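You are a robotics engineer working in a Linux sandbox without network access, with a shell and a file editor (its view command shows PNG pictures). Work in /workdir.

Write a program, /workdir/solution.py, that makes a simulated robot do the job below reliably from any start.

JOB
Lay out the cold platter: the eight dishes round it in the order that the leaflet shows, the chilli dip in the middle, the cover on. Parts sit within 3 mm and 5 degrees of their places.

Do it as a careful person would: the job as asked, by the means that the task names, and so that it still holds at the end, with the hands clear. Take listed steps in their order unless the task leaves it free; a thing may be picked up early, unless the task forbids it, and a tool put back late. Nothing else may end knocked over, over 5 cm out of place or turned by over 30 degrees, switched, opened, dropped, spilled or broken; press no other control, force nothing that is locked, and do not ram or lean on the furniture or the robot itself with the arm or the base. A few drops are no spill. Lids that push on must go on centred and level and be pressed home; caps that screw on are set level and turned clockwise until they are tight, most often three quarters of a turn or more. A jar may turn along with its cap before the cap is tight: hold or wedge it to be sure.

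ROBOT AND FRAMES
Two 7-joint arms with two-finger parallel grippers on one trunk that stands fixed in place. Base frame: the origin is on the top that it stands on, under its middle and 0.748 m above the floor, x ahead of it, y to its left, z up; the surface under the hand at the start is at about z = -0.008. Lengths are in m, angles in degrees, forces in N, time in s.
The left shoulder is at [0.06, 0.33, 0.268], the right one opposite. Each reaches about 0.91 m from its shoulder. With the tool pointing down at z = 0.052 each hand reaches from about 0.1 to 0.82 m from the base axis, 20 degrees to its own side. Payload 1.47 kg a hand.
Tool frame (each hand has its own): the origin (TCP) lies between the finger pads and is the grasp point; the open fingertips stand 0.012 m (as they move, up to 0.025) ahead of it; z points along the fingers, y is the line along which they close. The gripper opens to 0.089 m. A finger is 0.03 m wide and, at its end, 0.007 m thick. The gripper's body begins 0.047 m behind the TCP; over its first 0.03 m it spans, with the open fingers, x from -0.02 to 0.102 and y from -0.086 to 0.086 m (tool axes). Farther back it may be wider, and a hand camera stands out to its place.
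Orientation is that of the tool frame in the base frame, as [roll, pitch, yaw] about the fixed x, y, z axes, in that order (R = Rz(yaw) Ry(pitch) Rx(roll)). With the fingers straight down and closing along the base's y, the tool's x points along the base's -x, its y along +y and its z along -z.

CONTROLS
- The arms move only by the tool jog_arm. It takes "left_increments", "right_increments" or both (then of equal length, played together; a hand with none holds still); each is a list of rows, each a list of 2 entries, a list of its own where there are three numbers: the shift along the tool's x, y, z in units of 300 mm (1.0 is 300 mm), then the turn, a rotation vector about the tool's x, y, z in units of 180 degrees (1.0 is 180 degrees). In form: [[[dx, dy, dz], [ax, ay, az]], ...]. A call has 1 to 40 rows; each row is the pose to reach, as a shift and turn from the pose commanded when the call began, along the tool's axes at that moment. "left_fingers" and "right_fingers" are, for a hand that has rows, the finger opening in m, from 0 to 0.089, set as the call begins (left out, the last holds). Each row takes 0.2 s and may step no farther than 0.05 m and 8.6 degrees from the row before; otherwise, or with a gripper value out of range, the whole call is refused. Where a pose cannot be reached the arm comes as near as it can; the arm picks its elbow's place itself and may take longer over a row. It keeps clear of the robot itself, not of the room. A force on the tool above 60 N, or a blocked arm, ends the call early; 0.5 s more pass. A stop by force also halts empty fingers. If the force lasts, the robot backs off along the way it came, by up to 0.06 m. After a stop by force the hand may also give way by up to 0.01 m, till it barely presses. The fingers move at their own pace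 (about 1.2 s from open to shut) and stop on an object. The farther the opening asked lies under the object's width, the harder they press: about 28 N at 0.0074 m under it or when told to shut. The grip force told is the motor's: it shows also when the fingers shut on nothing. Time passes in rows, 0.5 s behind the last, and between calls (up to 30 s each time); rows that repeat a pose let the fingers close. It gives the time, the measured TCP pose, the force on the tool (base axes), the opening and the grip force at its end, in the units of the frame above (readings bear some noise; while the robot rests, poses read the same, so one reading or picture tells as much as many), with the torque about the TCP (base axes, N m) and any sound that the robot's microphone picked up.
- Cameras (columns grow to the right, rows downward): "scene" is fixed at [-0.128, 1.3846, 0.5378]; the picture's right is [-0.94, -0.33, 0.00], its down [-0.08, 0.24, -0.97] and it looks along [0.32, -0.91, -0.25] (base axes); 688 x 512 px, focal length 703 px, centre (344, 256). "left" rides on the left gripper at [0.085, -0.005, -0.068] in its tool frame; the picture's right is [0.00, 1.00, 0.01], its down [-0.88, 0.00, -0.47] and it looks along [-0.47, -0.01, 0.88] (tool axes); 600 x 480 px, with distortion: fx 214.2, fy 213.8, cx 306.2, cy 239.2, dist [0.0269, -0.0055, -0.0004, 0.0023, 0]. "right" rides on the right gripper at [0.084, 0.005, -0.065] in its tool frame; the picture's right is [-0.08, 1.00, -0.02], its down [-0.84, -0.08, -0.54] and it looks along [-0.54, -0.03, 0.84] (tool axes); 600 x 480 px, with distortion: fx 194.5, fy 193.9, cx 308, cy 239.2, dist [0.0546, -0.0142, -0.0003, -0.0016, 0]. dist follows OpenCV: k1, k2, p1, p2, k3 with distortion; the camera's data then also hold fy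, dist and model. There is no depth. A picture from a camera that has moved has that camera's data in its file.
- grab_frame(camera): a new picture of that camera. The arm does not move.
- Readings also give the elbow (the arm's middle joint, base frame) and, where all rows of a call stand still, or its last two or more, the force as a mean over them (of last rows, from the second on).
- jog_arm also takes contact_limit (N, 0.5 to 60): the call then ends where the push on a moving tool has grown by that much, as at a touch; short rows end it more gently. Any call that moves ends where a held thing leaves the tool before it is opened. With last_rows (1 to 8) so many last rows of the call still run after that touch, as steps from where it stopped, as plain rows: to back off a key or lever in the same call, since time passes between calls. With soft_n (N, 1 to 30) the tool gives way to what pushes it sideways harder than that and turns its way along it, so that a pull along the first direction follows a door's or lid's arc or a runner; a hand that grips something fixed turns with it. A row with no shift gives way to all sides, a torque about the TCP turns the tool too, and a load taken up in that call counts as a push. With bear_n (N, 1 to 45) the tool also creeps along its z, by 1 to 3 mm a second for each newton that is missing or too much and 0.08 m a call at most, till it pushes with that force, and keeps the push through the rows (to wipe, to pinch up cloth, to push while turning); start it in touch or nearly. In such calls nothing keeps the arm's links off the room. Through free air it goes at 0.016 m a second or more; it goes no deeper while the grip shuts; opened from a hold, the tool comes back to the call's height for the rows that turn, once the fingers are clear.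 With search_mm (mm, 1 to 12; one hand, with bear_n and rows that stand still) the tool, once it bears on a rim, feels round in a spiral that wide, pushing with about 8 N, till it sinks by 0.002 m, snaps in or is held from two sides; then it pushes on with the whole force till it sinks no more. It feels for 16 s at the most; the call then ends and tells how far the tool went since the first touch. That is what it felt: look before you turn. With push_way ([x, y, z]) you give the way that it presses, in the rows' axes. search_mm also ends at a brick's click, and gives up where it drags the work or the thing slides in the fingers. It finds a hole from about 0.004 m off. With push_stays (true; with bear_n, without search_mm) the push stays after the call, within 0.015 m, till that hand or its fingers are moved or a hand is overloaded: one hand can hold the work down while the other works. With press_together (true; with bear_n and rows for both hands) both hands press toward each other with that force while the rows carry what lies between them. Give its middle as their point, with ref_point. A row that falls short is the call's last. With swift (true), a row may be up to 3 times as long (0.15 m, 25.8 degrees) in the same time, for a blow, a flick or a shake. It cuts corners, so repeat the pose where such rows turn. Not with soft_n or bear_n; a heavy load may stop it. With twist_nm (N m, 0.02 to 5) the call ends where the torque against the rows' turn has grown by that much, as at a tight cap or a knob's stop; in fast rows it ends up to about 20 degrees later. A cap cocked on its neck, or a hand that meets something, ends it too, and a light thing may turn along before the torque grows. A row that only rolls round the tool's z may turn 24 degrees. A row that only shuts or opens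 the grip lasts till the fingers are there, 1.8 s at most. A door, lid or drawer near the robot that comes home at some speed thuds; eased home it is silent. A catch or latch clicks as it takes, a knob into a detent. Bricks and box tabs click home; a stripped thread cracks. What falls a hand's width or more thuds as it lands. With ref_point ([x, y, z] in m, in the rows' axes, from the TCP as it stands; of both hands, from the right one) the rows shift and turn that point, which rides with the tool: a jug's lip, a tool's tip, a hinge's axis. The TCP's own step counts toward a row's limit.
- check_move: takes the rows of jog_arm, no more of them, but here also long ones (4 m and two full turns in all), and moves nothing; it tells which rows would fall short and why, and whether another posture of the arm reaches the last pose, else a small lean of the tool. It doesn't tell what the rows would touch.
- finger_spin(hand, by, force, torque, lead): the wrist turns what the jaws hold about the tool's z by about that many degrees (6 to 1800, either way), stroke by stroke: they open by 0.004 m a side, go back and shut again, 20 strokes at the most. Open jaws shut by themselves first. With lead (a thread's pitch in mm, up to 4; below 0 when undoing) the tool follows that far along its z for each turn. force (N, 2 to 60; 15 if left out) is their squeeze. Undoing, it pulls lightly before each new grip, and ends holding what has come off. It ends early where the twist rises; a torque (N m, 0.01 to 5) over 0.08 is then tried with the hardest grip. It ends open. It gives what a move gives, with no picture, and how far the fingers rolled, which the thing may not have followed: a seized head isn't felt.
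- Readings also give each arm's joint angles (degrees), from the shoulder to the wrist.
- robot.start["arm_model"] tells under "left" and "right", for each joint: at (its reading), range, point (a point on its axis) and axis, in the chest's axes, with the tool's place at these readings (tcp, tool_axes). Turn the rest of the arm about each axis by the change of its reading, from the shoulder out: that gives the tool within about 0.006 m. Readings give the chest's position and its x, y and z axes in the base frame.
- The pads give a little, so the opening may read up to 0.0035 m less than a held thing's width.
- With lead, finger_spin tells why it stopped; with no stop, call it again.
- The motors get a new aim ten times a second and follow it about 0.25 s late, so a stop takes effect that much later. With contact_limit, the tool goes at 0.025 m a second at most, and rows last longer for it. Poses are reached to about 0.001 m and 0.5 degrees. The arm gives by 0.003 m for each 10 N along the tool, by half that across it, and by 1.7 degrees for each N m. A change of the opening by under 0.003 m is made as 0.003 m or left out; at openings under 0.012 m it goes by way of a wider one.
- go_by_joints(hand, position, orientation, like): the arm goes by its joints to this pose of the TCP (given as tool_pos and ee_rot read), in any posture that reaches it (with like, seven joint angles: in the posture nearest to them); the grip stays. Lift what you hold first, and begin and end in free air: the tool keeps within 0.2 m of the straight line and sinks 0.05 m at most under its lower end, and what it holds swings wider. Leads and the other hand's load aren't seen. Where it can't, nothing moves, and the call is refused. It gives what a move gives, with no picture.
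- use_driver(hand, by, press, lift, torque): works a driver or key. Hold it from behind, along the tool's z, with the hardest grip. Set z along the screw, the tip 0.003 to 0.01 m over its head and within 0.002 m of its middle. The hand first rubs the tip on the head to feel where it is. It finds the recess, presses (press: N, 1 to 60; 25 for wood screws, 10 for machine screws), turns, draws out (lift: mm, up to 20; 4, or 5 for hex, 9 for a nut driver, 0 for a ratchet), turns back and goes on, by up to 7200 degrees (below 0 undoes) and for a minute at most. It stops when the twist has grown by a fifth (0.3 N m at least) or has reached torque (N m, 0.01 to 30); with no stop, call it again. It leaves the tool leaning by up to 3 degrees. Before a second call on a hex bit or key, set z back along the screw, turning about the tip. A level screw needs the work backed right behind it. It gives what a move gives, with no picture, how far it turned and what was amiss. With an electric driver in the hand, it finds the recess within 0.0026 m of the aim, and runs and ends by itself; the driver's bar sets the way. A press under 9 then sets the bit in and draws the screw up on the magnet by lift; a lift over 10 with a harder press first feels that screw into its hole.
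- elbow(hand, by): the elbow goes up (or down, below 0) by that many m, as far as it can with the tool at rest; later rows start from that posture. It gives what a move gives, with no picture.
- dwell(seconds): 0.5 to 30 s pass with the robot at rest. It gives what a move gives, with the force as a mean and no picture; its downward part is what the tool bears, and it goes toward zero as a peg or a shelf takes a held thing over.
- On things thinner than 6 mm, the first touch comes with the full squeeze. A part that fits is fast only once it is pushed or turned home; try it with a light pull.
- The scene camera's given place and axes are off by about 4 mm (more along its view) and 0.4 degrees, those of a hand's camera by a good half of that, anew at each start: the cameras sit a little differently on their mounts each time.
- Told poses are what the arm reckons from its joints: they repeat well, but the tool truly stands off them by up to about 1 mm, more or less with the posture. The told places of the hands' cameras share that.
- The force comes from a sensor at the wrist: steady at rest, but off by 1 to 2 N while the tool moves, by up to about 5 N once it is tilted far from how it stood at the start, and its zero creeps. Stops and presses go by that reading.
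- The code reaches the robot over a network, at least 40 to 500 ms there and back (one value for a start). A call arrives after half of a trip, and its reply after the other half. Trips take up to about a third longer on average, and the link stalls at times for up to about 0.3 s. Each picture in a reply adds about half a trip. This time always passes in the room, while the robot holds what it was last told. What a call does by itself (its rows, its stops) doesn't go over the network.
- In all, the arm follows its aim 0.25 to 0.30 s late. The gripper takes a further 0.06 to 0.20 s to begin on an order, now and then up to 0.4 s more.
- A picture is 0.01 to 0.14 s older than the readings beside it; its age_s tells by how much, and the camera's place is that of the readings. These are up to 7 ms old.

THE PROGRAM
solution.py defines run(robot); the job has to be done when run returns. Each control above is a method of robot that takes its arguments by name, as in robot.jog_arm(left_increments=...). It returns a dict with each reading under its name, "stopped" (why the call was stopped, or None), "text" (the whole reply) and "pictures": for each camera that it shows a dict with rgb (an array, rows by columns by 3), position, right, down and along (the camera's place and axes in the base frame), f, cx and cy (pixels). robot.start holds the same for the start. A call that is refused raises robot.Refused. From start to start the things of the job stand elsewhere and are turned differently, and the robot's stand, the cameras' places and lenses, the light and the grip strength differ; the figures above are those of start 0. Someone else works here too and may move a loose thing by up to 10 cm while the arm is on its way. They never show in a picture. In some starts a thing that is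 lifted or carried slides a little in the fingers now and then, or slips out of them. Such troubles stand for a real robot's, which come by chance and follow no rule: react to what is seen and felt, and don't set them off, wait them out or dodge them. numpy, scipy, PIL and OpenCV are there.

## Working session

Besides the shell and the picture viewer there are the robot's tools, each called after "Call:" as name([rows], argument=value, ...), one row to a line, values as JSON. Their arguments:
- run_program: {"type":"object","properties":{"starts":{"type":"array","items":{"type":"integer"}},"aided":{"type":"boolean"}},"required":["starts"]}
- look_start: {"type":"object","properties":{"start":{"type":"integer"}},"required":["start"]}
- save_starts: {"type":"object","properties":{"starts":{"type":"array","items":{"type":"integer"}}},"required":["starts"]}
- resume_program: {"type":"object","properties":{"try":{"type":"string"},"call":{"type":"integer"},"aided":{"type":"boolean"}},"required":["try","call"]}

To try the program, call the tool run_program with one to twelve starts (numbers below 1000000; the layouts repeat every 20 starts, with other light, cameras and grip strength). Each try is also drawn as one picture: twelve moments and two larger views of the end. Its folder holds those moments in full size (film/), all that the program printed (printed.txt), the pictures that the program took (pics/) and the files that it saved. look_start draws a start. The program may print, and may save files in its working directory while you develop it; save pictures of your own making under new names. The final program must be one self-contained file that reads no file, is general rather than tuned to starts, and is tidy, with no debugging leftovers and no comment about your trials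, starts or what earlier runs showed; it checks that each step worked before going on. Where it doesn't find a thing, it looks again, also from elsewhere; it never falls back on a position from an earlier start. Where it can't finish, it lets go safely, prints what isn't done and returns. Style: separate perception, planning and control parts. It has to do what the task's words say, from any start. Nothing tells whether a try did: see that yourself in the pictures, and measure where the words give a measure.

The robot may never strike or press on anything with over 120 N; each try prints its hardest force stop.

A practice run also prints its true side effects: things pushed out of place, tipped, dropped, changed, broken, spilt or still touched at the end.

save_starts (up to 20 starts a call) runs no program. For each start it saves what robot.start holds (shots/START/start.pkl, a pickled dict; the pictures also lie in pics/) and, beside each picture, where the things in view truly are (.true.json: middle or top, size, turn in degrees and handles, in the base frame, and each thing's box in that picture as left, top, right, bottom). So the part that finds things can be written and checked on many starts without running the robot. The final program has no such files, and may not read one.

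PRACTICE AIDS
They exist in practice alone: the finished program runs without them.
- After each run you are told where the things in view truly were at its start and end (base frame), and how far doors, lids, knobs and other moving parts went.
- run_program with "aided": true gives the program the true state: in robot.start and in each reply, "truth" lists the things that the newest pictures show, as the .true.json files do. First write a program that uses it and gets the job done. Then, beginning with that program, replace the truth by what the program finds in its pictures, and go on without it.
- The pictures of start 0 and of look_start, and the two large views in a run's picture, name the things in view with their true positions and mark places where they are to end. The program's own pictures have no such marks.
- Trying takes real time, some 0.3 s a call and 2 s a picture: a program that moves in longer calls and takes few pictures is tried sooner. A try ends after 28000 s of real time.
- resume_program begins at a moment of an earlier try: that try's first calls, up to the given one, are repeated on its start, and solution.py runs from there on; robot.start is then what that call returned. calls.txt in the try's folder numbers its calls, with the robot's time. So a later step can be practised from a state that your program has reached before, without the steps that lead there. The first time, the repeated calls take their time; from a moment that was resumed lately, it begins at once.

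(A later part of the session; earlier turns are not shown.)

```bash
cd /workdir && cat src/e_control.py src/f_job.py; cat dev/wrap.py dev/build.sh dev/pre.py
```

```text
# =============================================================================
# Control
# =============================================================================

TOUCH_FORCE = 5.0
TRAVEL_HEIGHT = 0.125   # of an empty hand over the table
HIGH = 0.34             # of a hand that clears the leaflet


class Setback(Exception):
    """A step didn't work."""


class Slip(Setback):
    """A held piece left the fingers."""


class Hand:
    """One arm's controls and readings."""

    def __init__(self, robot, name):
        self.robot, self.name = robot, name
        self.read(robot.start)
        shoulder = np.add(robot.start["arm_model"][name]["point"][0], robot.start["chest position"]) * (1, 1, 0)
        self.stance = self.usual = Stance(name, tuple(shoulder))
        self.mount = inverse(self.tool) @ View.camera_pose(robot.start["pictures"][name])
        self.correction = np.eye(4)

    def read(self, reply):
        self.tool = make_pose(reply[f"{self.name}_tool_pos"])
        self.tool[:3, :3] = Rotation.from_euler("xyz", reply[f"{self.name}_ee_rot"], degrees=True).as_matrix()
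        self.opening = reply[f"{self.name}_gripper_width"]
        self.joints = reply[f"{self.name}_joint angles"]
        self.stopped = reply["stopped"] or ""

    def twist(self):
        """The stance's twist, counted on past half a turn as the last joint has it."""
        joint = self.joints[6] * np.sign(self.stance.shoulder[1])
        return joint + wrap(self.stance.twist(self.tool) - joint)

    def elbow_is_up(self):
        return abs(self.joints[2]) < (60 if self.stance.flipped else 35)

    def is_at(self, pose):
        error = inverse(pose) @ self.tool
        return np.linalg.norm(error[:3, 3]) < 0.004 and np.linalg.norm(turn_of(error)) < 2.5

    def look(self):
        picture = self.robot.grab_frame(camera=self.name)["pictures"][self.name]
        return View(picture, self.mount, self.opening, self.correction)

    def rows(self, poses):
        steps = [inverse(self.tool) @ pose for pose in poses]
        return {f"{self.name}_increments": [[(step[:3, 3] / 0.3).tolist(), (turn_of(step) / 180).tolist()]
                                            for step in steps]}

    def can_follow(self, poses):
        fewer = poses[::-(len(poses) // 40 + 1)][::-1]
        return "fall short" not in self.robot.check_move(**self.rows(fewer))["text"]

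    def follow(self, poses, opening=None, **options):
        """Run through poses, and tell whether the last was reached."""
        if opening is not None:
            options[f"{self.name}_fingers"] = float(np.clip(opening, 0, WIDEST_OPENING))
        for first in range(0, len(poses), 40):
            self.read(self.robot.jog_arm(**self.rows(poses[first:first + 40]), **options))
            if "left the tool" in self.stopped:
                raise Slip("it slipped out of the fingers")
            if self.stopped or not self.is_at(poses[first:first + 40][-1]):
                return False
        return True

    def go(self, pose, step=0.03, opening=None):
        return self.follow(line_to(self.tool, pose, step), opening)

    def feel_to(self, pose, step=0.003):
        """Go slowly to a pose, and tell whether a touch ended that."""
        self.follow(line_to(self.tool, pose, step), contact_limit=TOUCH_FORCE)
        return bool(self.stopped)

    def set_fingers(self, opening):
        self.follow([self.tool], opening)

    def swing(self, stance, pose):
        """Go by the joints to a pose, and so into a stance."""
        orientation = Rotation.from_matrix(pose[:3, :3]).as_euler("xyz", degrees=True)
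        try:
            self.read(self.robot.go_by_joints(hand=self.name, position=pose[:3, 3].tolist(),
                                              orientation=orientation.tolist(), like=stance.posture(pose)))
        except self.robot.Refused as refusal:
            raise Setback(f"the {self.name} arm can't change its posture: {refusal}") from refusal
        self.stance = replace(stance, flipped=bool(self.joints[5] < 0))


class Arms:
    """Both arms. One works while the other waits aside."""

    def __init__(self, robot, scene):
        self.scene = scene
        self.hands = {name: Hand(robot, name) for name in ("left", "right")}
        self.hand = self.hands["left"]
        self.stances = [replace(hand.usual, flipped=flipped) for hand in self.hands.values()
                        for flipped in (False, True)]

    def travel(self, pose, opening=None):
        """Take the empty hand over everything to a pose."""
        hand = self.hand
        poses = route(hand.stance, self.scene, hand.tool, hand.twist(), pose, self.scene.table + TRAVEL_HEIGHT)
        return hand.follow(poses + line_to(poses[-1], pose, 0.025), opening)

    def settle(self, stance, bearing, radius=0.3, twist=0.0):
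        """Bring the working arm into a stance with its elbow up, in the free air over the table."""
        hand = self.hand
        here = hand.stance.bearing(hand.tool[:3, 3])
        if hand.tool[2, 3] < 0.24 or hand.stance.radius(hand.tool[:3, 3]) > 0.38:
            self.travel(hand.stance.tool_at(np.clip(here, -55, 55), 0.3, 0.25, np.clip(hand.twist(), -110, 110)))
        hand.swing(stance, stance.tool_at(bearing, radius, 0.25, twist))

    def park(self):
        self.settle(self.hand.usual, 80 * np.sign(self.hand.usual.shoulder[1]), 0.36)

    def take(self, stance, pose):
        """Make an arm the working one, in a stance, ready to go to a pose."""
        other = stance.arm != self.hand.name
        if other:
            self.park()
            self.hand = self.hands[stance.arm]
        bearing, twist = np.clip(stance.bearing(pose[:3, 3]), -55, 55), np.clip(stance.twist(pose), -110, 110)
        if other:
            self.settle(self.hand.usual, bearing, twist=twist)
        if stance != self.hand.stance or not self.hand.elbow_is_up():
            self.settle(stance, bearing, twist=twist)

    def stance_for(self, point):
        """The usual stance of the arm that is better placed to look at a point."""
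        def cost(hand):
            return abs(hand.usual.radius(point) - 0.4) + 0.08 * (hand is not self.hand)

        return min(self.hands.values(), key=cost).usual

    def look_from(self, stance, eye, yaw):
        pose = view_pose(stance, self.hands[stance.arm].mount, self.scene, eye, yaw)
        self.take(stance, pose)
        self.travel(pose, WIDEST_OPENING)
        return self.hand.look()

    def look_round(self, stance, centre, height, aside, twists=(-110, 0, 110)):
        """Views of a centre from several sides."""
        yaws = stance.bearing(centre) + np.array(twists) * (-1 if self.hand.twist() > 0 else 1)
        return [self.look_from(stance, self.scene.on_table(centre, height) + aside * heading(yaw), yaw) for yaw in yaws]

    def carry(self, piece, held, end):
        """Lift a held piece just clear of the others, and take it to above where the tool is to end."""
        hand, load = self.hand, apply(held, piece.shape.body)
        height = carry_height(hand.stance, self.scene, piece, hand.tool, end, load)
        if hand.tool[2, 3] < height - 0.002:
            hand.go(at_height(hand.tool, height), 0.015)
        if not hand.follow(route(hand.stance, self.scene, hand.tool, hand.twist(), end, height, load)):
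            raise Setback("the arm didn't get there with it")

    def withdraw(self, opening):
        """Open the fingers a little and draw them back."""
        self.hand.set_fingers(opening)
        self.hand.go(self.hand.tool @ make_pose((0, 0, -0.055)), 0.012)


# =============================================================================
# The job
# =============================================================================

AREAS = np.array([(0.33, -0.15, 0), (0.33, 0.2, 0), (0.33, -0.45, 0), (0.33, 0.5, 0),
                  (0.58, -0.3, 0), (0.58, 0.05, 0), (0.58, 0.4, 0), (0.25, -0.7, 0), (0.55, -0.6, 0)])
TRIES = 10      # for each piece


class Job:
    def __init__(self, robot):
        self.scene = Scene()
        self.arms = Arms(robot, self.scene)
        self.overviews = []
        self.tray_middle = None

    @property
    def hand(self):
        return self.arms.hand

    # ----- Getting to know the table -----

    def start_overviews(self):
        for hand in self.arms.hands.values():
            hand.go(at_height(hand.tool, max(HIGH, hand.tool[2, 3])), opening=WIDEST_OPENING)
            self.overviews.append((hand, hand.look()))

    def search_table(self, name, find):
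        """Try find on each view from high up, first on those at hand and then on new ones, till it succeeds."""
        def views():
            for hand, view in self.overviews[::-1]:
                view.correct(hand.correction)
                yield view
            for twist, area in itertools.product((110, -110), AREAS):
                stance = self.arms.stance_for(area)
                self.overviews.append((self.arms.hands[stance.arm], self.arms.look_from(
                    stance, area + UP * (HIGH + 0.05), stance.bearing(area) + twist)))
                yield self.overviews[-1][1]

        if not any(find(view, self.scene.on_table(view.tool[:3, 3])) for view in views()):
            raise Setback(f"the {name} can't be found")

    def spot_leaflet(self, view, _):
        fit = find_leaflet(view, self.scene.table)
        if fit.score > 0.3:
            self.scene.leaflet.pose = fit.pose
        return fit.score > 0.3

    def spot_platter(self, view, below):
        fit = find_bare_platter(view, below, 0.34)
        if fit.score > 0.5:
            self.scene.platter.pose = fit.pose
        return fit.score > 0.5

    def watch_platter(self, stance):
        """Views of the bare platter from all round, with its fit in each; None if it went out of sight."""
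        views, fits = [], []
        for twist, height, aside in ((-120, 0.15, 0), (-60, 0.24, 0.07), (-60, 0.24, -0.07), (0, 0.15, 0),
                                     (120, 0.24, 0), (120, 0.15, 0)):
            centre = self.scene.on_table(self.scene.platter.middle())
            yaw = stance.bearing(centre) + twist
            views.append(self.arms.look_from(stance, apply(level_pose(centre, yaw), (0.27 * height, aside, height)), yaw))
            fits.append(find_bare_platter(views[-1], centre, 0.13))
            if fits[-1].score < 0.5:
                return None
            self.scene.platter.pose = fits[-1].pose
        return views, fits

    def calibrate_camera(self, hand, **known):
        """Find a camera's true place, and the platter's. Gives the views with their fits, and the platter's scale."""
        for _ in range(4):
            watched = self.watch_platter(hand.usual)
            if not watched:
                self.overviews.clear()
                self.search_table("platter", self.spot_platter)
                continue
            correction, pose, scale, misfit = calibrate(*watched, **known)
            if misfit < 1.0:
                hand.correction, self.scene.platter.pose, self.scene.table = correction, pose, pose[2, 3]
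                return watched, scale
        raise Setback(f"the {hand.name} camera's views of the platter don't agree")

    def touch_hub(self):
        """The table's height, from a light touch of the fingertips on the platter's hub."""
        scene, platter = self.scene, self.scene.platter

        def over_hub(stance, height):
            tips = scene.on_table(platter.middle(), platter.shape.hub_height + height)
            return pointing_down(tips + UP * tip_reach(platter.shape.hub_span), stance.bearing(tips) + 90)

        for _ in range(4):
            stance = min((hand.usual for hand in self.arms.hands.values()),
                         key=lambda usual: usual.strain(over_hub(usual, 0)) + (usual != self.hand.stance))
            self.arms.take(stance, over_hub(stance, 0))
            self.arms.travel(over_hub(stance, 0.05), platter.shape.hub_span)
            if not scene.track_platter([self.hand.look()]) or not self.hand.go(over_hub(stance, 0.025)):
                continue
            before = platter.pose
            touched = self.hand.feel_to(over_hub(stance, -0.025), 0.002)
            table = self.hand.tool[2, 3] - tip_reach(self.hand.opening) - platter.shape.hub_height
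            self.hand.go(over_hub(stance, 0.05))
            if touched and scene.track_platter([self.hand.look()]) and level_distance(before, platter.pose) < 0.005:
                return table
        raise Setback("the platter's height can't be felt")

    def read_leaflet(self, overview, below):
        """Look closely at the leaflet, and put the dishes into the order that two views of it agree on."""
        scene, leaflet, orders = self.scene, self.scene.leaflet, []
        if not self.spot_leaflet(overview, below):
            return False
        for height, turn in ((0.24, 40), (0.17, 40), (0.2, -40), (0.26, -40)):
            front = yaw_of(leaflet.pose) - 90
            eye = leaflet.middle() + height * (UP + 0.7 * heading(front))
            view = self.arms.look_from(self.arms.stance_for(eye), eye, front - turn)
            fit = find_leaflet(view, scene.table)
            if fit.score > 0.42:
                leaflet.pose = fit.pose
                if view.shows(view.project(apply(fit.pose, leaflet.shape.marks[0].points))).all():
                    order = read_order(view, leaflet)
                    if order and order in orders:
                        self.order = order
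                        return True
                    orders.append(order)
        return False

    def take_stock(self, overview, below):
        """Look closely at dishes that an overview shows, till all eight and the pot are known."""
        scene = self.scene
        centre = scene.take_stock([overview], below)
        for height in (0.26, 0.22):
            if centre is None:
                break
            scene.dishes = []
            views = self.arms.look_round(self.arms.stance_for(centre), centre, height, 0.07)
            self.tray_middle = centre = scene.take_stock(views, centre)
            if scene.dishes:
                scene.find_single(scene.pot, views, centre, [0.004])
                return True
        return False

    def get_to_know(self):
        scene, hands = self.scene, self.arms.hands
        self.start_overviews()
        self.search_table("leaflet", self.spot_leaflet)
        self.search_table("platter", self.spot_platter)
        watched, scale = self.calibrate_camera(hands["right"])
        scene.set_scale(scale)
        scene.table = self.touch_hub()
        hands["right"].correction = calibrate(*watched, table=scene.table, scale=scale)[0]
        self.search_table("order on the leaflet", self.read_leaflet)
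        self.search_table("cover", lambda view, below: scene.find_single(scene.cover, [view], below, [0]))
        self.calibrate_camera(hands["left"], table=scene.table, scale=scale)
        self.search_table("set of dishes", self.take_stock)
        if scene.pot.pose is None:
            self.search_table("dip", lambda view, below: scene.find_single(scene.pot, [view], below, [0]))
        scene.dishes.sort(key=lambda dish: self.order.index(dish.name))
        assign_pockets(scene, self.arms.stances)
        print("Clockwise on the leaflet:", ", ".join(self.order))

    # ----- Moving one piece -----

    def feasible(self, piece, moves):
        """The best of the moves that the arm can really follow, with the arm ready for it; or None."""
        scene = self.scene
        for move in sorted(moves, key=lambda move: move.cost + 0.5 * (move.stance != self.hand.stance))[:8]:
            start = piece.pose @ move.grip.tool
            end = (scene.platter.pose if move.seats else np.eye(4)) @ move.end @ move.grip.tool
            self.arms.take(move.stance, start)
            there = route(move.stance, scene, self.hand.tool, self.hand.twist(), start, scene.table + TRAVEL_HEIGHT)
            onward = route(move.stance, scene, start, move.stance.twist(start), end, end[2, 3] + 0.045)
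            if self.hand.stance == move.stance and self.hand.can_follow(there + [start] + onward + [end]):
                return move
        return None

    def choose_move(self, piece):
        """A move to the piece's seat, or else one to a spot from which there will be one."""
        scene, stances = self.scene, self.arms.stances
        move = self.feasible(piece, seating_moves(scene, stances, piece, piece.seat, seating_grips(scene, piece)))
        if not move:
            spots = spots_near(scene, self.tray_middle)
            centre = spots.mean(axis=0)
            spots = scene.free_spots(piece, self.arms.look_round(self.arms.stance_for(centre), centre, 0.34, 0.07), spots)
            move = self.feasible(piece, aside_moves(scene, stances, piece, spots))
        if not move:
            raise Setback("no hand can get at it")
        return move

    def pick(self, piece, grip):
        """Look at a piece from just above, grip it, and give its pose in the tool frame."""
        scene, hand, width = self.scene, self.hand, grip.hold.width
        if not self.arms.travel(piece.pose @ grip.tool @ make_pose((0, 0, -0.05)), WIDEST_OPENING):
            raise Setback("the arm didn't get to it")
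        if not grip.pitch:
            view = hand.look()
            if not scene.track(piece, [view], 0.008):
                raise Setback("it isn't where it was")
            for other in scene.pieces()[:-1]:
                if other is not piece and level_distance(other.pose, piece.pose) < 0.12:
                    scene.track(other, [view], 0.003, 1.5)
        grip = best_grip(scene, piece, grip.hold, grip.pitch, obstacles_near(scene, piece, piece.middle()))
        if not grip:
            raise Setback("there is no room for the fingers")
        tool = piece.pose @ grip.tool @ make_pose((0, (grip.slack[0] - grip.slack[1]) / 2, 0))
        opening = width + grip.slack.sum()
        hand.set_fingers(opening)
        hand.go(tool @ make_pose((0, 0, -0.05 if grip.pitch else -0.03)))
        hand.feel_to(tool, 0.004)
        if not hand.is_at(tool):
            self.arms.withdraw(opening)
            raise Setback("the fingers met something")
        hand.set_fingers(width - 0.012)
        if not -0.005 < hand.opening - width < 0.003:
            self.arms.withdraw(opening)
            raise Setback("the fingers didn't close on it properly")
        return inverse(grip.tool)

    def line_up(self, piece, held, seat):
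        """Bring a held piece to above its seat. Gives how it is held then, and the tool's pose that seats it."""
        scene, hand = self.scene, self.hand
        for _ in range(5):
            end = scene.platter.pose @ seat @ inverse(held)
            self.arms.carry(piece, held, end)
            view = hand.look()
            fit = fit_held(view, piece.shape, view.tool @ held)
            if fit.score > 0.35:
                held = inverse(view.tool) @ fit.pose
            blockers = [] if piece is scene.cover else [apply(view.tool @ held, piece.shape.body)]
            if not scene.track_platter([view], blockers):
                raise Setback("the platter isn't where it was")
            exact = scene.platter.pose @ seat @ inverse(held)
            if level_distance(exact, end) < 0.004:
                hand.go(at_height(exact, hand.tool[2, 3]))
                return held, exact
        raise Setback("it can't be lined up with its seat")

    def seat(self, piece, held, seat):
        """Lower a held piece into its seat; where it is held up early, line it up anew."""
        for _ in range(3):
            held, end = self.line_up(piece, held, seat)
            self.hand.feel_to(shifted(end, -0.005 * UP))
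            if self.hand.tool[2, 3] < end[2, 3] + 0.004:
                break

    def set_down(self, piece, held, end):
        self.arms.carry(piece, held, end)
        self.hand.feel_to(shifted(end, -0.008 * UP))

    def move(self, piece):
        """Take a piece to its seat, or one move nearer to that."""
        move = self.choose_move(piece)
        held = self.pick(piece, move.grip)
        hand, origin, width = self.hand, self.hand.tool, move.grip.hold.width
        try:
            if move.seats:
                self.seat(piece, held, move.end)
            else:
                self.set_down(piece, held, move.end @ inverse(held))
        except Setback as setback:
            if not isinstance(setback, Slip):
                self.set_down(piece, held, origin)
            raise
        finally:
            piece.pose = hand.tool @ held
            self.arms.withdraw(width + 0.008)
        if move.seats:
            piece.pose = self.scene.platter.pose @ move.end

    # ----- Checking -----

    def check(self, views):
        """Whether the platter is in sight, and all that should be in it sits well."""
        scene = self.scene
        if not scene.track_platter(views):
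            return False
        on_platter = [piece for piece in scene.pieces() if level_distance(piece.pose, scene.platter.pose) < 0.1]
        seen = [piece for piece in on_platter if scene.track(piece, views, 0.003, 2)]
        scene.judge(seen)
        return seen

    def find_again(self, piece):
        """Look for a piece from several sides: where it should be, then round about, then everywhere."""
        last = piece.middle()
        around = [last + 0.13 * heading(angle) for angle in (90.0, 270.0, 0.0, 180.0)]
        for centre, aside in [(last, 0.07), (last, 0.14)] + [(centre, 0.12) for centre in around + list(AREAS)]:
            views = self.arms.look_round(self.arms.stance_for(centre), centre, 0.22, aside)
            if self.scene.find_again(piece, views, centre):
                return
        raise Setback(f"the {piece.name} can't be found")

    def review(self):
        """Look the whole platter over, and find whatever has left its seat."""
        scene, centre = self.scene, self.scene.platter.middle()
        seated = [piece for piece in scene.pieces() if piece.seated]
        seen = self.check(self.arms.look_round(self.arms.stance_for(centre), centre, 0.22, 0.06, (-90, 90))) or []
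        for piece in seated:
            if piece not in seen:
                self.find_again(piece)

    def lay_out(self):
        scene = self.scene
        tries = dict.fromkeys(scene.pieces(), 0)
        while piece := next((piece for piece in scene.pieces() if not piece.seated), None):
            tries[piece] += 1
            if tries[piece] > TRIES:
                raise Setback(f"the {piece.name} won't go into its place")
            try:
                self.move(piece)
                self.check([self.hand.look()])
            except Setback as setback:
                print(f"The {piece.name}: {setback}; looking again.")
            if not piece.seated:
                self.find_again(piece)
            if piece.seated and piece in scene.pieces()[-3:]:
                self.review()


def run(robot):
    job = Job(robot)
    try:
        job.get_to_know()
        job.lay_out()
        print("The platter is laid out and covered.")
        job.arms.park()
    except (Setback, robot.Refused) as trouble:
        left = [piece.name for piece in job.scene.pieces() if not piece.seated]
        print(f"Stopped: {trouble}. Not in place: {', '.join(left if job.scene.dishes else ['the dishes'] + left)}.")
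        job.hand.go(shifted(job.hand.tool, 0.05 * UP))


# ---------------- development harness (not part of the final program) ----------------
import pickle, time, traceback, sys, builtins
np.set_printoptions(precision=3, suppress=True, linewidth=200, legacy='1.25')
_LOG = []
_real_print = print
def note(*a): _LOG.append(f'[{_R.clock:6.1f} #{_R.n}] ' + ' '.join(str(x) for x in a))
_SAID = []
def print(*a): note('SAY', *a); _SAID.append(' '.join(map(str, a)))
class _Rec:
    def __init__(s, robot):
        s.robot = robot; s.Refused = robot.Refused; s.log = [('start', {}, robot.start)]; s.T = {}; s.clock = 0; s.n = 0
        s.start = s.strip(robot.start); s.T0 = dict(s.T); s.hook = None
    def strip(s, r):
        for t in r.get('truth') or []: s.T[t['name']] = t
        s.clock = r.get('clock', s.clock)
        return {k: v for k, v in r.items() if k != 'truth'}
    def __getattr__(s, name):
        def call(**kw):
            s.n += 1
            try: r = getattr(s.robot, name)(**kw)
            except s.Refused as e:
                s.log.append((name, kw, {'refused': str(e)})); note('REFUSED', name, e); raise
            s.log.append((name, kw, r)); o = s.strip(r)
            t = r['text']
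            for key in ('fall short', 'out of reach', 'sound', 'microphone', 'blocked'):
                if key in t: note(name, t[max(0, t.index(key) - 20):][:260].replace('\n', ' '))
            if r.get('stopped') and 'as was asked' not in r['stopped']: note('STOP', r['stopped'][:150])
            if name == 'go_by_joints': note('swing', kw['hand'], np.round(r[kw['hand'] + '_joint angles']))
            return o
        return call
def _true(name):
    for n, t in _R.T.items():
        if name in n and not (name == 'platter' and n != 'lacquer platter'): return t
def _show(x):
    if isinstance(x, Fit): return f'Fit({x.score:.2f},{x.seen:.2f},{_show(x.pose)})'
    if isinstance(x, Thing):
        t = _true(x.name)
        return f'{x.name}:{_show(x.pose)}' + (f" true{t['centre']} {t['yaw']} t{t['tilt']}" if t else '')
    if isinstance(x, Move): return f'Move({x.stance.arm},{x.stance.flipped},seats={x.seats},cost={x.cost:.1f},{_show(x.grip)})'
    if isinstance(x, Grip): return f'Grip({yaw_of(x.hold.frame):.0f},p{x.pitch},{x.slack * 1000},{x.cost:.1f})'
    if isinstance(x, np.ndarray) and x.shape == (4, 4): return f'<{(x[:3, 3] * 1000).round(1)} y{yaw_of(x if x[2, 2] > -.5 else x @ DOWN):.1f} t{tilt_of(x):.1f}>'
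    if isinstance(x, (list, tuple)): return '[' + ', '.join(_show(y) for y in x[:10]) + ']'
    if isinstance(x, (View, Shape, Scene, Job, Hand, Arms)): return type(x).__name__[0]
    if isinstance(x, float): return f'{x:.4f}'
    return str(x)
def _trace(owner, name, args=True):
    f = owner[name] if isinstance(owner, dict) else getattr(owner, name)
    def g(*a, **k):
        t = time.process_time(); r = f(*a, **k)
        note(name, _show([x for x in a if isinstance(x, Thing)]), '->', _show(r) if args else '', f'{time.process_time() - t:.1f}s')
        return r
    if isinstance(owner, dict): owner[name] = g
    else: setattr(owner, name, g)
for _n in ('find_leaflet', 'find_bare_platter', 'calibrate', 'find_standing', 'find_tipped', 'fit_held', 'read_order', 'assign_pockets'): _trace(globals(), _n)
for _n in ('touch_hub', 'choose_move', 'pick', 'line_up', 'seat'): _trace(Job, _n)
for _n in ('find_again',): _trace(Scene, _n)
_feel = Hand.feel_to
def _feel2(s, pose, *a):
    r = _feel(s, pose, *a); note('feel', r, ((s.tool - pose)[:3, 3] * 1000).round(1), np.round(s.joints)); return r
Hand.feel_to = _feel2
_in = Scene.in_seat
def _in2(s, p):
    r = _in(s, p)
    if r != p.seated or (not r and level_distance(p.pose, s.platter.pose) < .1): note('in_seat', p.name, r, _show(inverse(s.platter.pose @ p.seat) @ p.pose))
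    return r
Scene.in_seat = _in2
_nf = name_foods
def name_foods(c):
    g = colour_gaps(c, FOODS.values()); r, k = linear_sum_assignment(g); alt = []
    for i in r:
        h = g.copy(); h[i, k[i]] = 99; alt.append(h[linear_sum_assignment(h)].sum())
    note('name_foods mean %.3f margin %.3f' % (g[r, k].mean(), min(alt) - g[r, k].sum()), k, np.round(c, 2).tolist()); return _nf(c)
def _verdict():
    P = _true('platter')
    if not P: return 'unaided'
    S = P['size'][0]; c = np.array(P['centre']); worst = [0, 0, 0]; slots = []
    for k, n in enumerate(list(FOODS) + ['chilli', 'cover']):
        t = _true(n); d = np.array(t['centre']) - c; a = P['yaw'] + 45 * round((azimuth(d) - P['yaw']) / 45)
        e = np.hypot(*(d - (k < 8) * .321 * S * heading(a))[:2]) * 1000
        worst = np.maximum(worst, [e, max(t['tilt'], abs(wrap(t['yaw'] + 90 - a)) * (k < 8)), abs(t['foot_top_z'][0] - P['foot_top_z'][0] - .0373 * S) * 1000])
        if k < 8: slots.append(round(a + 45 * k) % 360)
    return ('OK' if worst[0] < 3 and worst[1] < 5 and worst[2] < 2.5 and len(set(slots)) == 1 else 'FAIL') + f' {worst.round(1)}'
_run = run
def run(robot):
    global _R
    _R = _Rec(robot); t = time.process_time()
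    try: _run(_R)
    except Exception:
        note(traceback.format_exc()); _real_print(traceback.format_exc()[-600:])
    v = f'{_verdict()} clock {_R.clock:.0f} calls {_R.n} cpu {time.process_time() - t:.0f}'
    note('VERDICT', v); _real_print(v, '|'.join(s.replace('; looking again.', '').replace('The ', '')[:90] for s in _SAID if not s.startswith('Clockwise'))[-500:])
    open('trace.txt', 'w').write('\n'.join(_LOG) + '\n')
    for _, _, r in _R.log:
        for p in (r.get('pictures') or {}).values(): p['rgb'] = cv2.imencode('.png', np.asarray(p['rgb'], np.uint8))[1]
    pickle.dump(_R.log, open('log.pkl', 'wb'))
#!/bin/bash
# build.sh [extra dev files...]
cd /workdir; cat src/*.py "$@" > solution.py; python3 -c "import solution" && wc -l solution.py
import glob
for f in sorted(glob.glob('/workdir/src/*.py'))+['/workdir/dev/data.py']: exec(compile(open(f).read(),f,'exec'))
import sys,time; sys.path.insert(0,'/workdir/dev')
from mont import mont
np.set_printoptions(precision=2,suppress=True,linewidth=200,legacy='1.25')
def err(p,T,per=360): return (p[:3,3]-T[:3,3])*1000,round((yaw_of(p)-yaw_of(T)+per/2)%per-per/2,1),round(tilt_of(p),1)
def draw(v,items):
    im=cv2.resize(np.asarray(v.raw),None,fx=2,fy=2,interpolation=cv2.INTER_CUBIC)
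    for sh,p in items:
        for l in sh.lines(apply(inverse(p),v.eye)):
            for q in v.project(apply(p,l.points)): cv2.circle(im,tuple(np.clip(q*2+.5,-9999,9999).round().astype(int).tolist()),2,(0,255,255),-1)
    return im
```

Call:
run_program(starts=[100,101,102,103,104,105], aided=true)

```text
start 100: the program ran to its end; ended at 645 s after 316 calls; force stops 0; side effects: none; picture: runs/009_start100/film.png
truly, at the start (base frame, m): lacquer platter middle [0.315, -0.247, 0.002], turned -90.0 degrees; roast pork dish middle [0.362, 0.14, 0.011], turned 78.0 degrees; cucumber dish middle [0.274, 0.059, 0.011], turned 33.0 degrees; tofu dish middle [0.463, 0.108, 0.011], turned 166.0 degrees; carrot dish middle [0.291, 0.152, 0.011], turned 140.0 degrees; black fungus dish middle [0.251, -0.033, 0.011], turned -106.0 degrees; pickled radish dish middle [0.433, 0.027, 0.011], turned -174.0 degrees; peanut dish middle [0.34, -0.055, 0.011], turned -146.0 degrees; red cabbage dish middle [0.419, -0.08, 0.011], turned 75.0 degrees; chilli dip pot middle [0.343, 0.062, 0.014], turned -61.0 degrees; platter cover middle [0.243, -0.542, 0.029], turned -153.0 degrees; cold platter leaflet middle [0.52, -0.56, 0.124], turned -99.0 degrees; brown tray middle [0.357, 0.042, -0.002], turned -100.0 degrees
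truly, at the end (base frame, m): lacquer platter middle [0.315, -0.247, 0.002], turned -90.0 degrees; roast pork dish middle [0.314, -0.172, 0.015], turned 0.0 degrees; cucumber dish middle [0.368, -0.194, 0.015], turned -45.0 degrees; tofu dish middle [0.39, -0.246, 0.015], turned -89.0 degrees; carrot dish middle [0.369, -0.299, 0.015], turned -134.0 degrees; black fungus dish middle [0.315, -0.321, 0.015], turned -179.0 degrees; pickled radish dish middle [0.264, -0.299, 0.015], turned 135.0 degrees; peanut dish middle [0.241, -0.247, 0.015], turned 91.0 degrees; red cabbage dish middle [0.262, -0.195, 0.015], turned 46.0 degrees; chilli dip pot middle [0.315, -0.246, 0.018], turned -121.0 degrees; platter cover middle [0.316, -0.246, 0.037], turned -108.0 degrees; cold platter leaflet middle [0.52, -0.56, 0.124], turned -99.0 degrees
OK [1.8 1.  0.6] clock 645 calls 316 cpu 134 cover: it isn't where it was|tofu: it isn't where it was|platter is laid out and covered.

start 101: the program ran to its end; ended at 544 s after 286 calls; force stops 0; side effects: none; picture: runs/009_start101/film.png
truly, at the start (base frame, m): lacquer platter middle [0.346, -0.018, 0.003], turned -106.0 degrees; roast pork dish middle [0.496, 0.281, 0.012], turned 114.0 degrees; cucumber dish middle [0.41, 0.173, 0.012], turned 36.0 degrees; tofu dish middle [0.431, 0.357, 0.012], turned -131.0 degrees; carrot dish middle [0.345, 0.366, 0.012], turned 121.0 degrees; black fungus dish middle [0.497, 0.169, 0.012], turned -106.0 degrees; pickled radish dish middle [0.519, 0.359, 0.012], turned 121.0 degrees; peanut dish middle [0.325, 0.176, 0.012], turned -110.0 degrees; red cabbage dish middle [0.325, 0.285, 0.012], turned -164.0 degrees; chilli dip pot middle [0.427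, 0.256, 0.015], turned -157.0 degrees; platter cover middle [0.274, -0.303, 0.029], turned -47.0 degrees; brown tray middle [0.417, 0.263, 0.0], turned -93.0 degrees; cold platter leaflet middle [0.583, -0.313, 0.126], turned -92.0 degrees; jug middle [0.879, -0.142, 0.167], turned -110.0 degrees
truly, at the end (base frame, m): lacquer platter middle [0.291, -0.033, 0.003], turned -106.0 degrees; roast pork dish middle [0.23, -0.065, 0.015], turned 119.0 degrees; cucumber dish middle [0.224, -0.014, 0.015], turned 74.0 degrees; tofu dish middle [0.258, 0.029, 0.015], turned 29.0 degrees; carrot dish middle [0.31, 0.035, 0.015], turned -16.0 degrees; black fungus dish middle [0.352, 0.0, 0.015], turned -61.0 degrees; pickled radish dish middle [0.357, -0.052, 0.015], turned -106.0 degrees; peanut dish middle [0.325, -0.093, 0.015], turned -151.0 degrees; red cabbage dish middle [0.272, -0.099, 0.015], turned 164.0 degrees; chilli dip pot middle [0.291, -0.032, 0.019], turned 158.0 degrees; platter cover middle [0.291, -0.032, 0.036], turned -33.0 degrees; red mooncake box right back ear middle [0.171, -0.547, -0.145], turned to 0.0 degrees (shut 90.0, open 0.0); red mooncake box right side middle [0.095, -0.541, -0.145], turned to 0.0 degrees (shut 90.0, open 0.0); red mooncake box right front ear middle [0.016, -0.533, -0.145], turned to -0.0 degrees (shut 90.0, open 0.0); red mooncake box right lid wing middle [0.247, -0.544, -0.145], turned to 0.0 degrees (shut 90.0, open 0.0)
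truly, parts that move: red mooncake box right lid wing turns from 90 (shut) to 0 (open) degrees: 0 at the start, 0 to 0 on the way, 0 at the end; red mooncake box right back ear turns from 90 (shut) to 0 (open) degrees: 0 at the start, 0 to 0 on the way, 0 at the end; red mooncake box right side turns from 90 (shut) to 0 (open) degrees: 0 at the start, 0 to 0 on the way, 0 at the end; red mooncake box right front ear turns from 90 (shut) to 0 (open) degrees: -0 at the start, -0 to -0 on the way, -0 at the end; red mooncake box left front ear turns from 90 (shut) to 0 (open) degrees: -0 at the start, -0 to -0 on the way, -0 at the end
OK [1.7 0.  1.1] clock 544 calls 286 cpu 31 roast pork: it slipped out of the fingers|tofu: it slipped out of the fingers|cucumber: no hand can get at it|platter is laid out and covered.

start 102: the program ran to its end; ended at 457 s after 171 calls; force stops 0; side effects: none; picture: runs/009_start102/film.png
truly, at the start (base frame, m): lacquer platter middle [0.344, -0.104, 0.007], turned 152.0 degrees; roast pork dish middle [0.441, 0.34, 0.015], turned -108.0 degrees; cucumber dish middle [0.447, 0.122, 0.015], turned -136.0 degrees; tofu dish middle [0.297, 0.226, 0.015], turned 127.0 degrees; carrot dish middle [0.353, 0.344, 0.015], turned -119.0 degrees; black fungus dish middle [0.27, 0.3, 0.015], turned 82.0 degrees; pickled radish dish middle [0.294, 0.121, 0.015], turned 51.0 degrees; peanut dish middle [0.365, 0.114, 0.015], turned -19.0 degrees; red cabbage dish middle [0.443, 0.228, 0.015], turned -25.0 degrees; chilli dip pot middle [0.37, 0.237, 0.018], turned -96.0 degrees; platter cover middle [0.392, -0.476, 0.032], turned -30.0 degrees; brown tray middle [0.361, 0.227, 0.004], turned -90.0 degrees
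truly, at the end (base frame, m): lacquer platter middle [0.344, -0.104, 0.007], turned 152.0 degrees; roast pork dish middle [0.441, 0.34, 0.015], turned -108.0 degrees; cucumber dish middle [0.447, 0.122, 0.015], turned -136.0 degrees; tofu dish middle [0.297, 0.226, 0.015], turned 127.0 degrees; carrot dish middle [0.353, 0.344, 0.015], turned -119.0 degrees; black fungus dish middle [0.27, 0.3, 0.015], turned 82.0 degrees; pickled radish dish middle [0.294, 0.121, 0.015], turned 51.0 degrees; peanut dish middle [0.365, 0.114, 0.015], turned -19.0 degrees; red cabbage dish middle [0.443, 0.228, 0.015], turned -25.0 degrees; chilli dip pot middle [0.37, 0.237, 0.018], turned -96.0 degrees; platter cover middle [0.392, -0.476, 0.032], turned -30.0 degrees; cold platter leaflet middle [0.654, -0.396, 0.13], turned -89.0 degrees
FAIL [389.7 136.    7.9] clock 457 calls 171 cpu 60 Stopped: the order on the leaflet can't be found. Not in place: the dishes, chilli dip, co

start 103: the program ran to its end; ended at 729 s after 394 calls; force stops 0; side effects: none; picture: runs/009_start103/film.png
truly, at the start (base frame, m): lacquer platter middle [0.271, -0.062, 0.004], turned -91.0 degrees; roast pork dish middle [0.224, 0.14, 0.013], turned -156.0 degrees; cucumber dish middle [0.393, 0.141, 0.013], turned 95.0 degrees; tofu dish middle [0.395, 0.321, 0.013], turned 172.0 degrees; carrot dish middle [0.223, 0.315, 0.013], turned 32.0 degrees; black fungus dish middle [0.24, 0.221, 0.013], turned 82.0 degrees; pickled radish dish middle [0.393, 0.224, 0.013], turned -47.0 degrees; peanut dish middle [0.311, 0.138, 0.013], turned 93.0 degrees; red cabbage dish middle [0.3, 0.321, 0.013], turned 117.0 degrees; chilli dip pot middle [0.323, 0.246, 0.016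], turned -118.0 degrees; platter cover middle [0.291, -0.34, 0.031], turned -95.0 degrees; cold platter leaflet middle [0.579, -0.36, 0.127], turned -88.0 degrees; brown tray middle [0.314, 0.234, 0.001], turned -88.0 degrees; jug middle [0.825, -0.158, 0.167], turned -134.0 degrees
truly, at the end (base frame, m): lacquer platter middle [0.271, -0.062, 0.004], turned -91.0 degrees; roast pork dish middle [0.219, -0.111, 0.017], turned 133.0 degrees; cucumber dish middle [0.2, -0.06, 0.017], turned 89.0 degrees; tofu dish middle [0.222, -0.009, 0.017], turned 43.0 degrees; carrot dish middle [0.273, 0.01, 0.017], turned -2.0 degrees; black fungus dish middle [0.325, -0.013, 0.017], turned -47.0 degrees; pickled radish dish middle [0.344, -0.064, 0.017], turned -92.0 degrees; peanut dish middle [0.321, -0.114, 0.017], turned -136.0 degrees; red cabbage dish middle [0.269, -0.134, 0.017], turned 178.0 degrees; chilli dip pot middle [0.272, -0.062, 0.02], turned -149.0 degrees; platter cover middle [0.271, -0.062, 0.039], turned -36.0 degrees
OK [2.5 1.  0.4] clock 728 calls 394 cpu 50 carrot: no hand can get at it|roast pork: the fingers didn't close on it properly|peanut: it isn't where it was|roast pork: it isn't where it was|cover: it isn't where it was|red cabbage: it isn't where it was|platter is laid out and covered.

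start 104: the program ran to its end; ended at 348 s after 165 calls; force stops 1, the hardest at 83 N; side effects: none; picture: runs/009_start104/film.png
truly, at the start (base frame, m): lacquer platter middle [0.371, -0.09, 0.009], turned -99.0 degrees; roast pork dish middle [0.476, 0.144, 0.017], turned 113.0 degrees; cucumber dish middle [0.348, 0.359, 0.017], turned 67.0 degrees; tofu dish middle [0.504, 0.33, 0.017], turned -152.0 degrees; carrot dish middle [0.321, 0.266, 0.017], turned 68.0 degrees; black fungus dish middle [0.312, 0.166, 0.017], turned 74.0 degrees; pickled radish dish middle [0.393, 0.145, 0.017], turned -78.0 degrees; peanut dish middle [0.426, 0.344, 0.017], turned -65.0 degrees; red cabbage dish middle [0.494, 0.239, 0.017], turned -21.0 degrees; chilli dip pot middle [0.417, 0.235, 0.021], turned 155.0 degrees; platter cover middle [0.27, -0.428, 0.036], turned -127.0 degrees; brown tray middle [0.411, 0.249, 0.004], turned -100.0 degrees; cold platter leaflet middle [0.581, -0.357, 0.131], turned -103.0 degrees
truly, at the end (base frame, m): lacquer platter middle [0.371, -0.09, 0.009], turned -99.0 degrees; roast pork dish middle [0.476, 0.144, 0.017], turned 113.0 degrees; cucumber dish middle [0.348, 0.359, 0.017], turned 67.0 degrees; tofu dish middle [0.504, 0.33, 0.017], turned -152.0 degrees; carrot dish middle [0.321, 0.266, 0.017], turned 68.0 degrees; black fungus dish middle [0.312, 0.166, 0.017], turned 74.0 degrees; pickled radish dish middle [0.393, 0.145, 0.017], turned -78.0 degrees; peanut dish middle [0.426, 0.344, 0.017], turned -65.0 degrees; red cabbage dish middle [0.494, 0.239, 0.017], turned -21.0 degrees; chilli dip pot middle [0.417, 0.235, 0.021], turned 155.0 degrees; platter cover middle [0.27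, -0.428, 0.036], turned -127.0 degrees; cold platter leaflet middle [0.581, -0.357, 0.131], turned -103.0 degrees
FAIL [377.  143.    8.7] clock 348 calls 165 cpu 53 Stopped: the order on the leaflet can't be found. Not in place: the dishes, chilli dip, co

start 105: the program ran to its end; ended at 661 s after 336 calls; force stops 0; side effects: none; picture: runs/009_start105/film.png
truly, at the start (base frame, m): lacquer platter middle [0.245, -0.08, 0.003], turned 24.0 degrees; roast pork dish middle [0.195, 0.199, 0.011], turned -70.0 degrees; cucumber dish middle [0.373, 0.385, 0.011], turned -49.0 degrees; tofu dish middle [0.282, 0.396, 0.011], turned -144.0 degrees; carrot dish middle [0.223, 0.29, 0.011], turned 34.0 degrees; black fungus dish middle [0.216, 0.379, 0.011], turned 36.0 degrees; pickled radish dish middle [0.378, 0.191, 0.011], turned -67.0 degrees; peanut dish middle [0.281, 0.198, 0.011], turned 79.0 degrees; red cabbage dish middle [0.384, 0.283, 0.011], turned 99.0 degrees; chilli dip pot middle [0.286, 0.303, 0.014], turned 166.0 degrees; platter cover middle [0.255, -0.417, 0.028], turned -170.0 degrees; brown tray middle [0.29, 0.285, 0.0], turned -91.0 degrees; cold platter leaflet middle [0.525, -0.333, 0.126], turned -96.0 degrees
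truly, at the end (base frame, m): lacquer platter middle [0.245, -0.08, 0.003], turned 24.0 degrees; roast pork dish middle [0.309, -0.105, 0.015], turned -112.0 degrees; cucumber dish middle [0.272, -0.143, 0.015], turned -156.0 degrees; tofu dish middle [0.22, -0.145, 0.015], turned 159.0 degrees; carrot dish middle [0.182, -0.109, 0.015], turned 114.0 degrees; black fungus dish middle [0.18, -0.056, 0.015], turned 69.0 degrees; pickled radish dish middle [0.217, -0.017, 0.015], turned 24.0 degrees; peanut dish middle [0.27, -0.017, 0.015], turned -21.0 degrees; red cabbage dish middle [0.307, -0.052, 0.015], turned -66.0 degrees; chilli dip pot middle [0.245, -0.08, 0.018], turned 102.0 degrees; platter cover middle [0.245, -0.08, 0.036], turned -76.0 degrees; red mooncake box right back ear middle [0.083, -0.572, -0.145], turned to 0.0 degrees (shut 90.0, open 0.0); red mooncake box right lid wing middle [0.159, -0.568, -0.145], turned to 0.0 degrees (shut 90.0, open 0.0); red mooncake box right side middle [0.007, -0.566, -0.145], turned to 0.0 degrees (shut 90.0, open 0.0)
truly, parts that move: red mooncake box left front ear turns from 90 (shut) to 0 (open) degrees: -0 at the start, -0 to -0 on the way, -0 at the end; red mooncake box right lid wing turns from 90 (shut) to 0 (open) degrees: 0 at the start, 0 to 0 on the way, 0 at the end; red mooncake box right back ear turns from 90 (shut) to 0 (open) degrees: 0 at the start, 0 to 0 on the way, 0 at the end; red mooncake box right side turns from 90 (shut) to 0 (open) degrees: 0 at the start, 0 to 0 on the way, 0 at the end
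OK [1.3 1.  0.1] clock 661 calls 336 cpu 33 roast pork: it slipped out of the fingers|black fungus: no hand can get at it|platter is laid out and covered.
```

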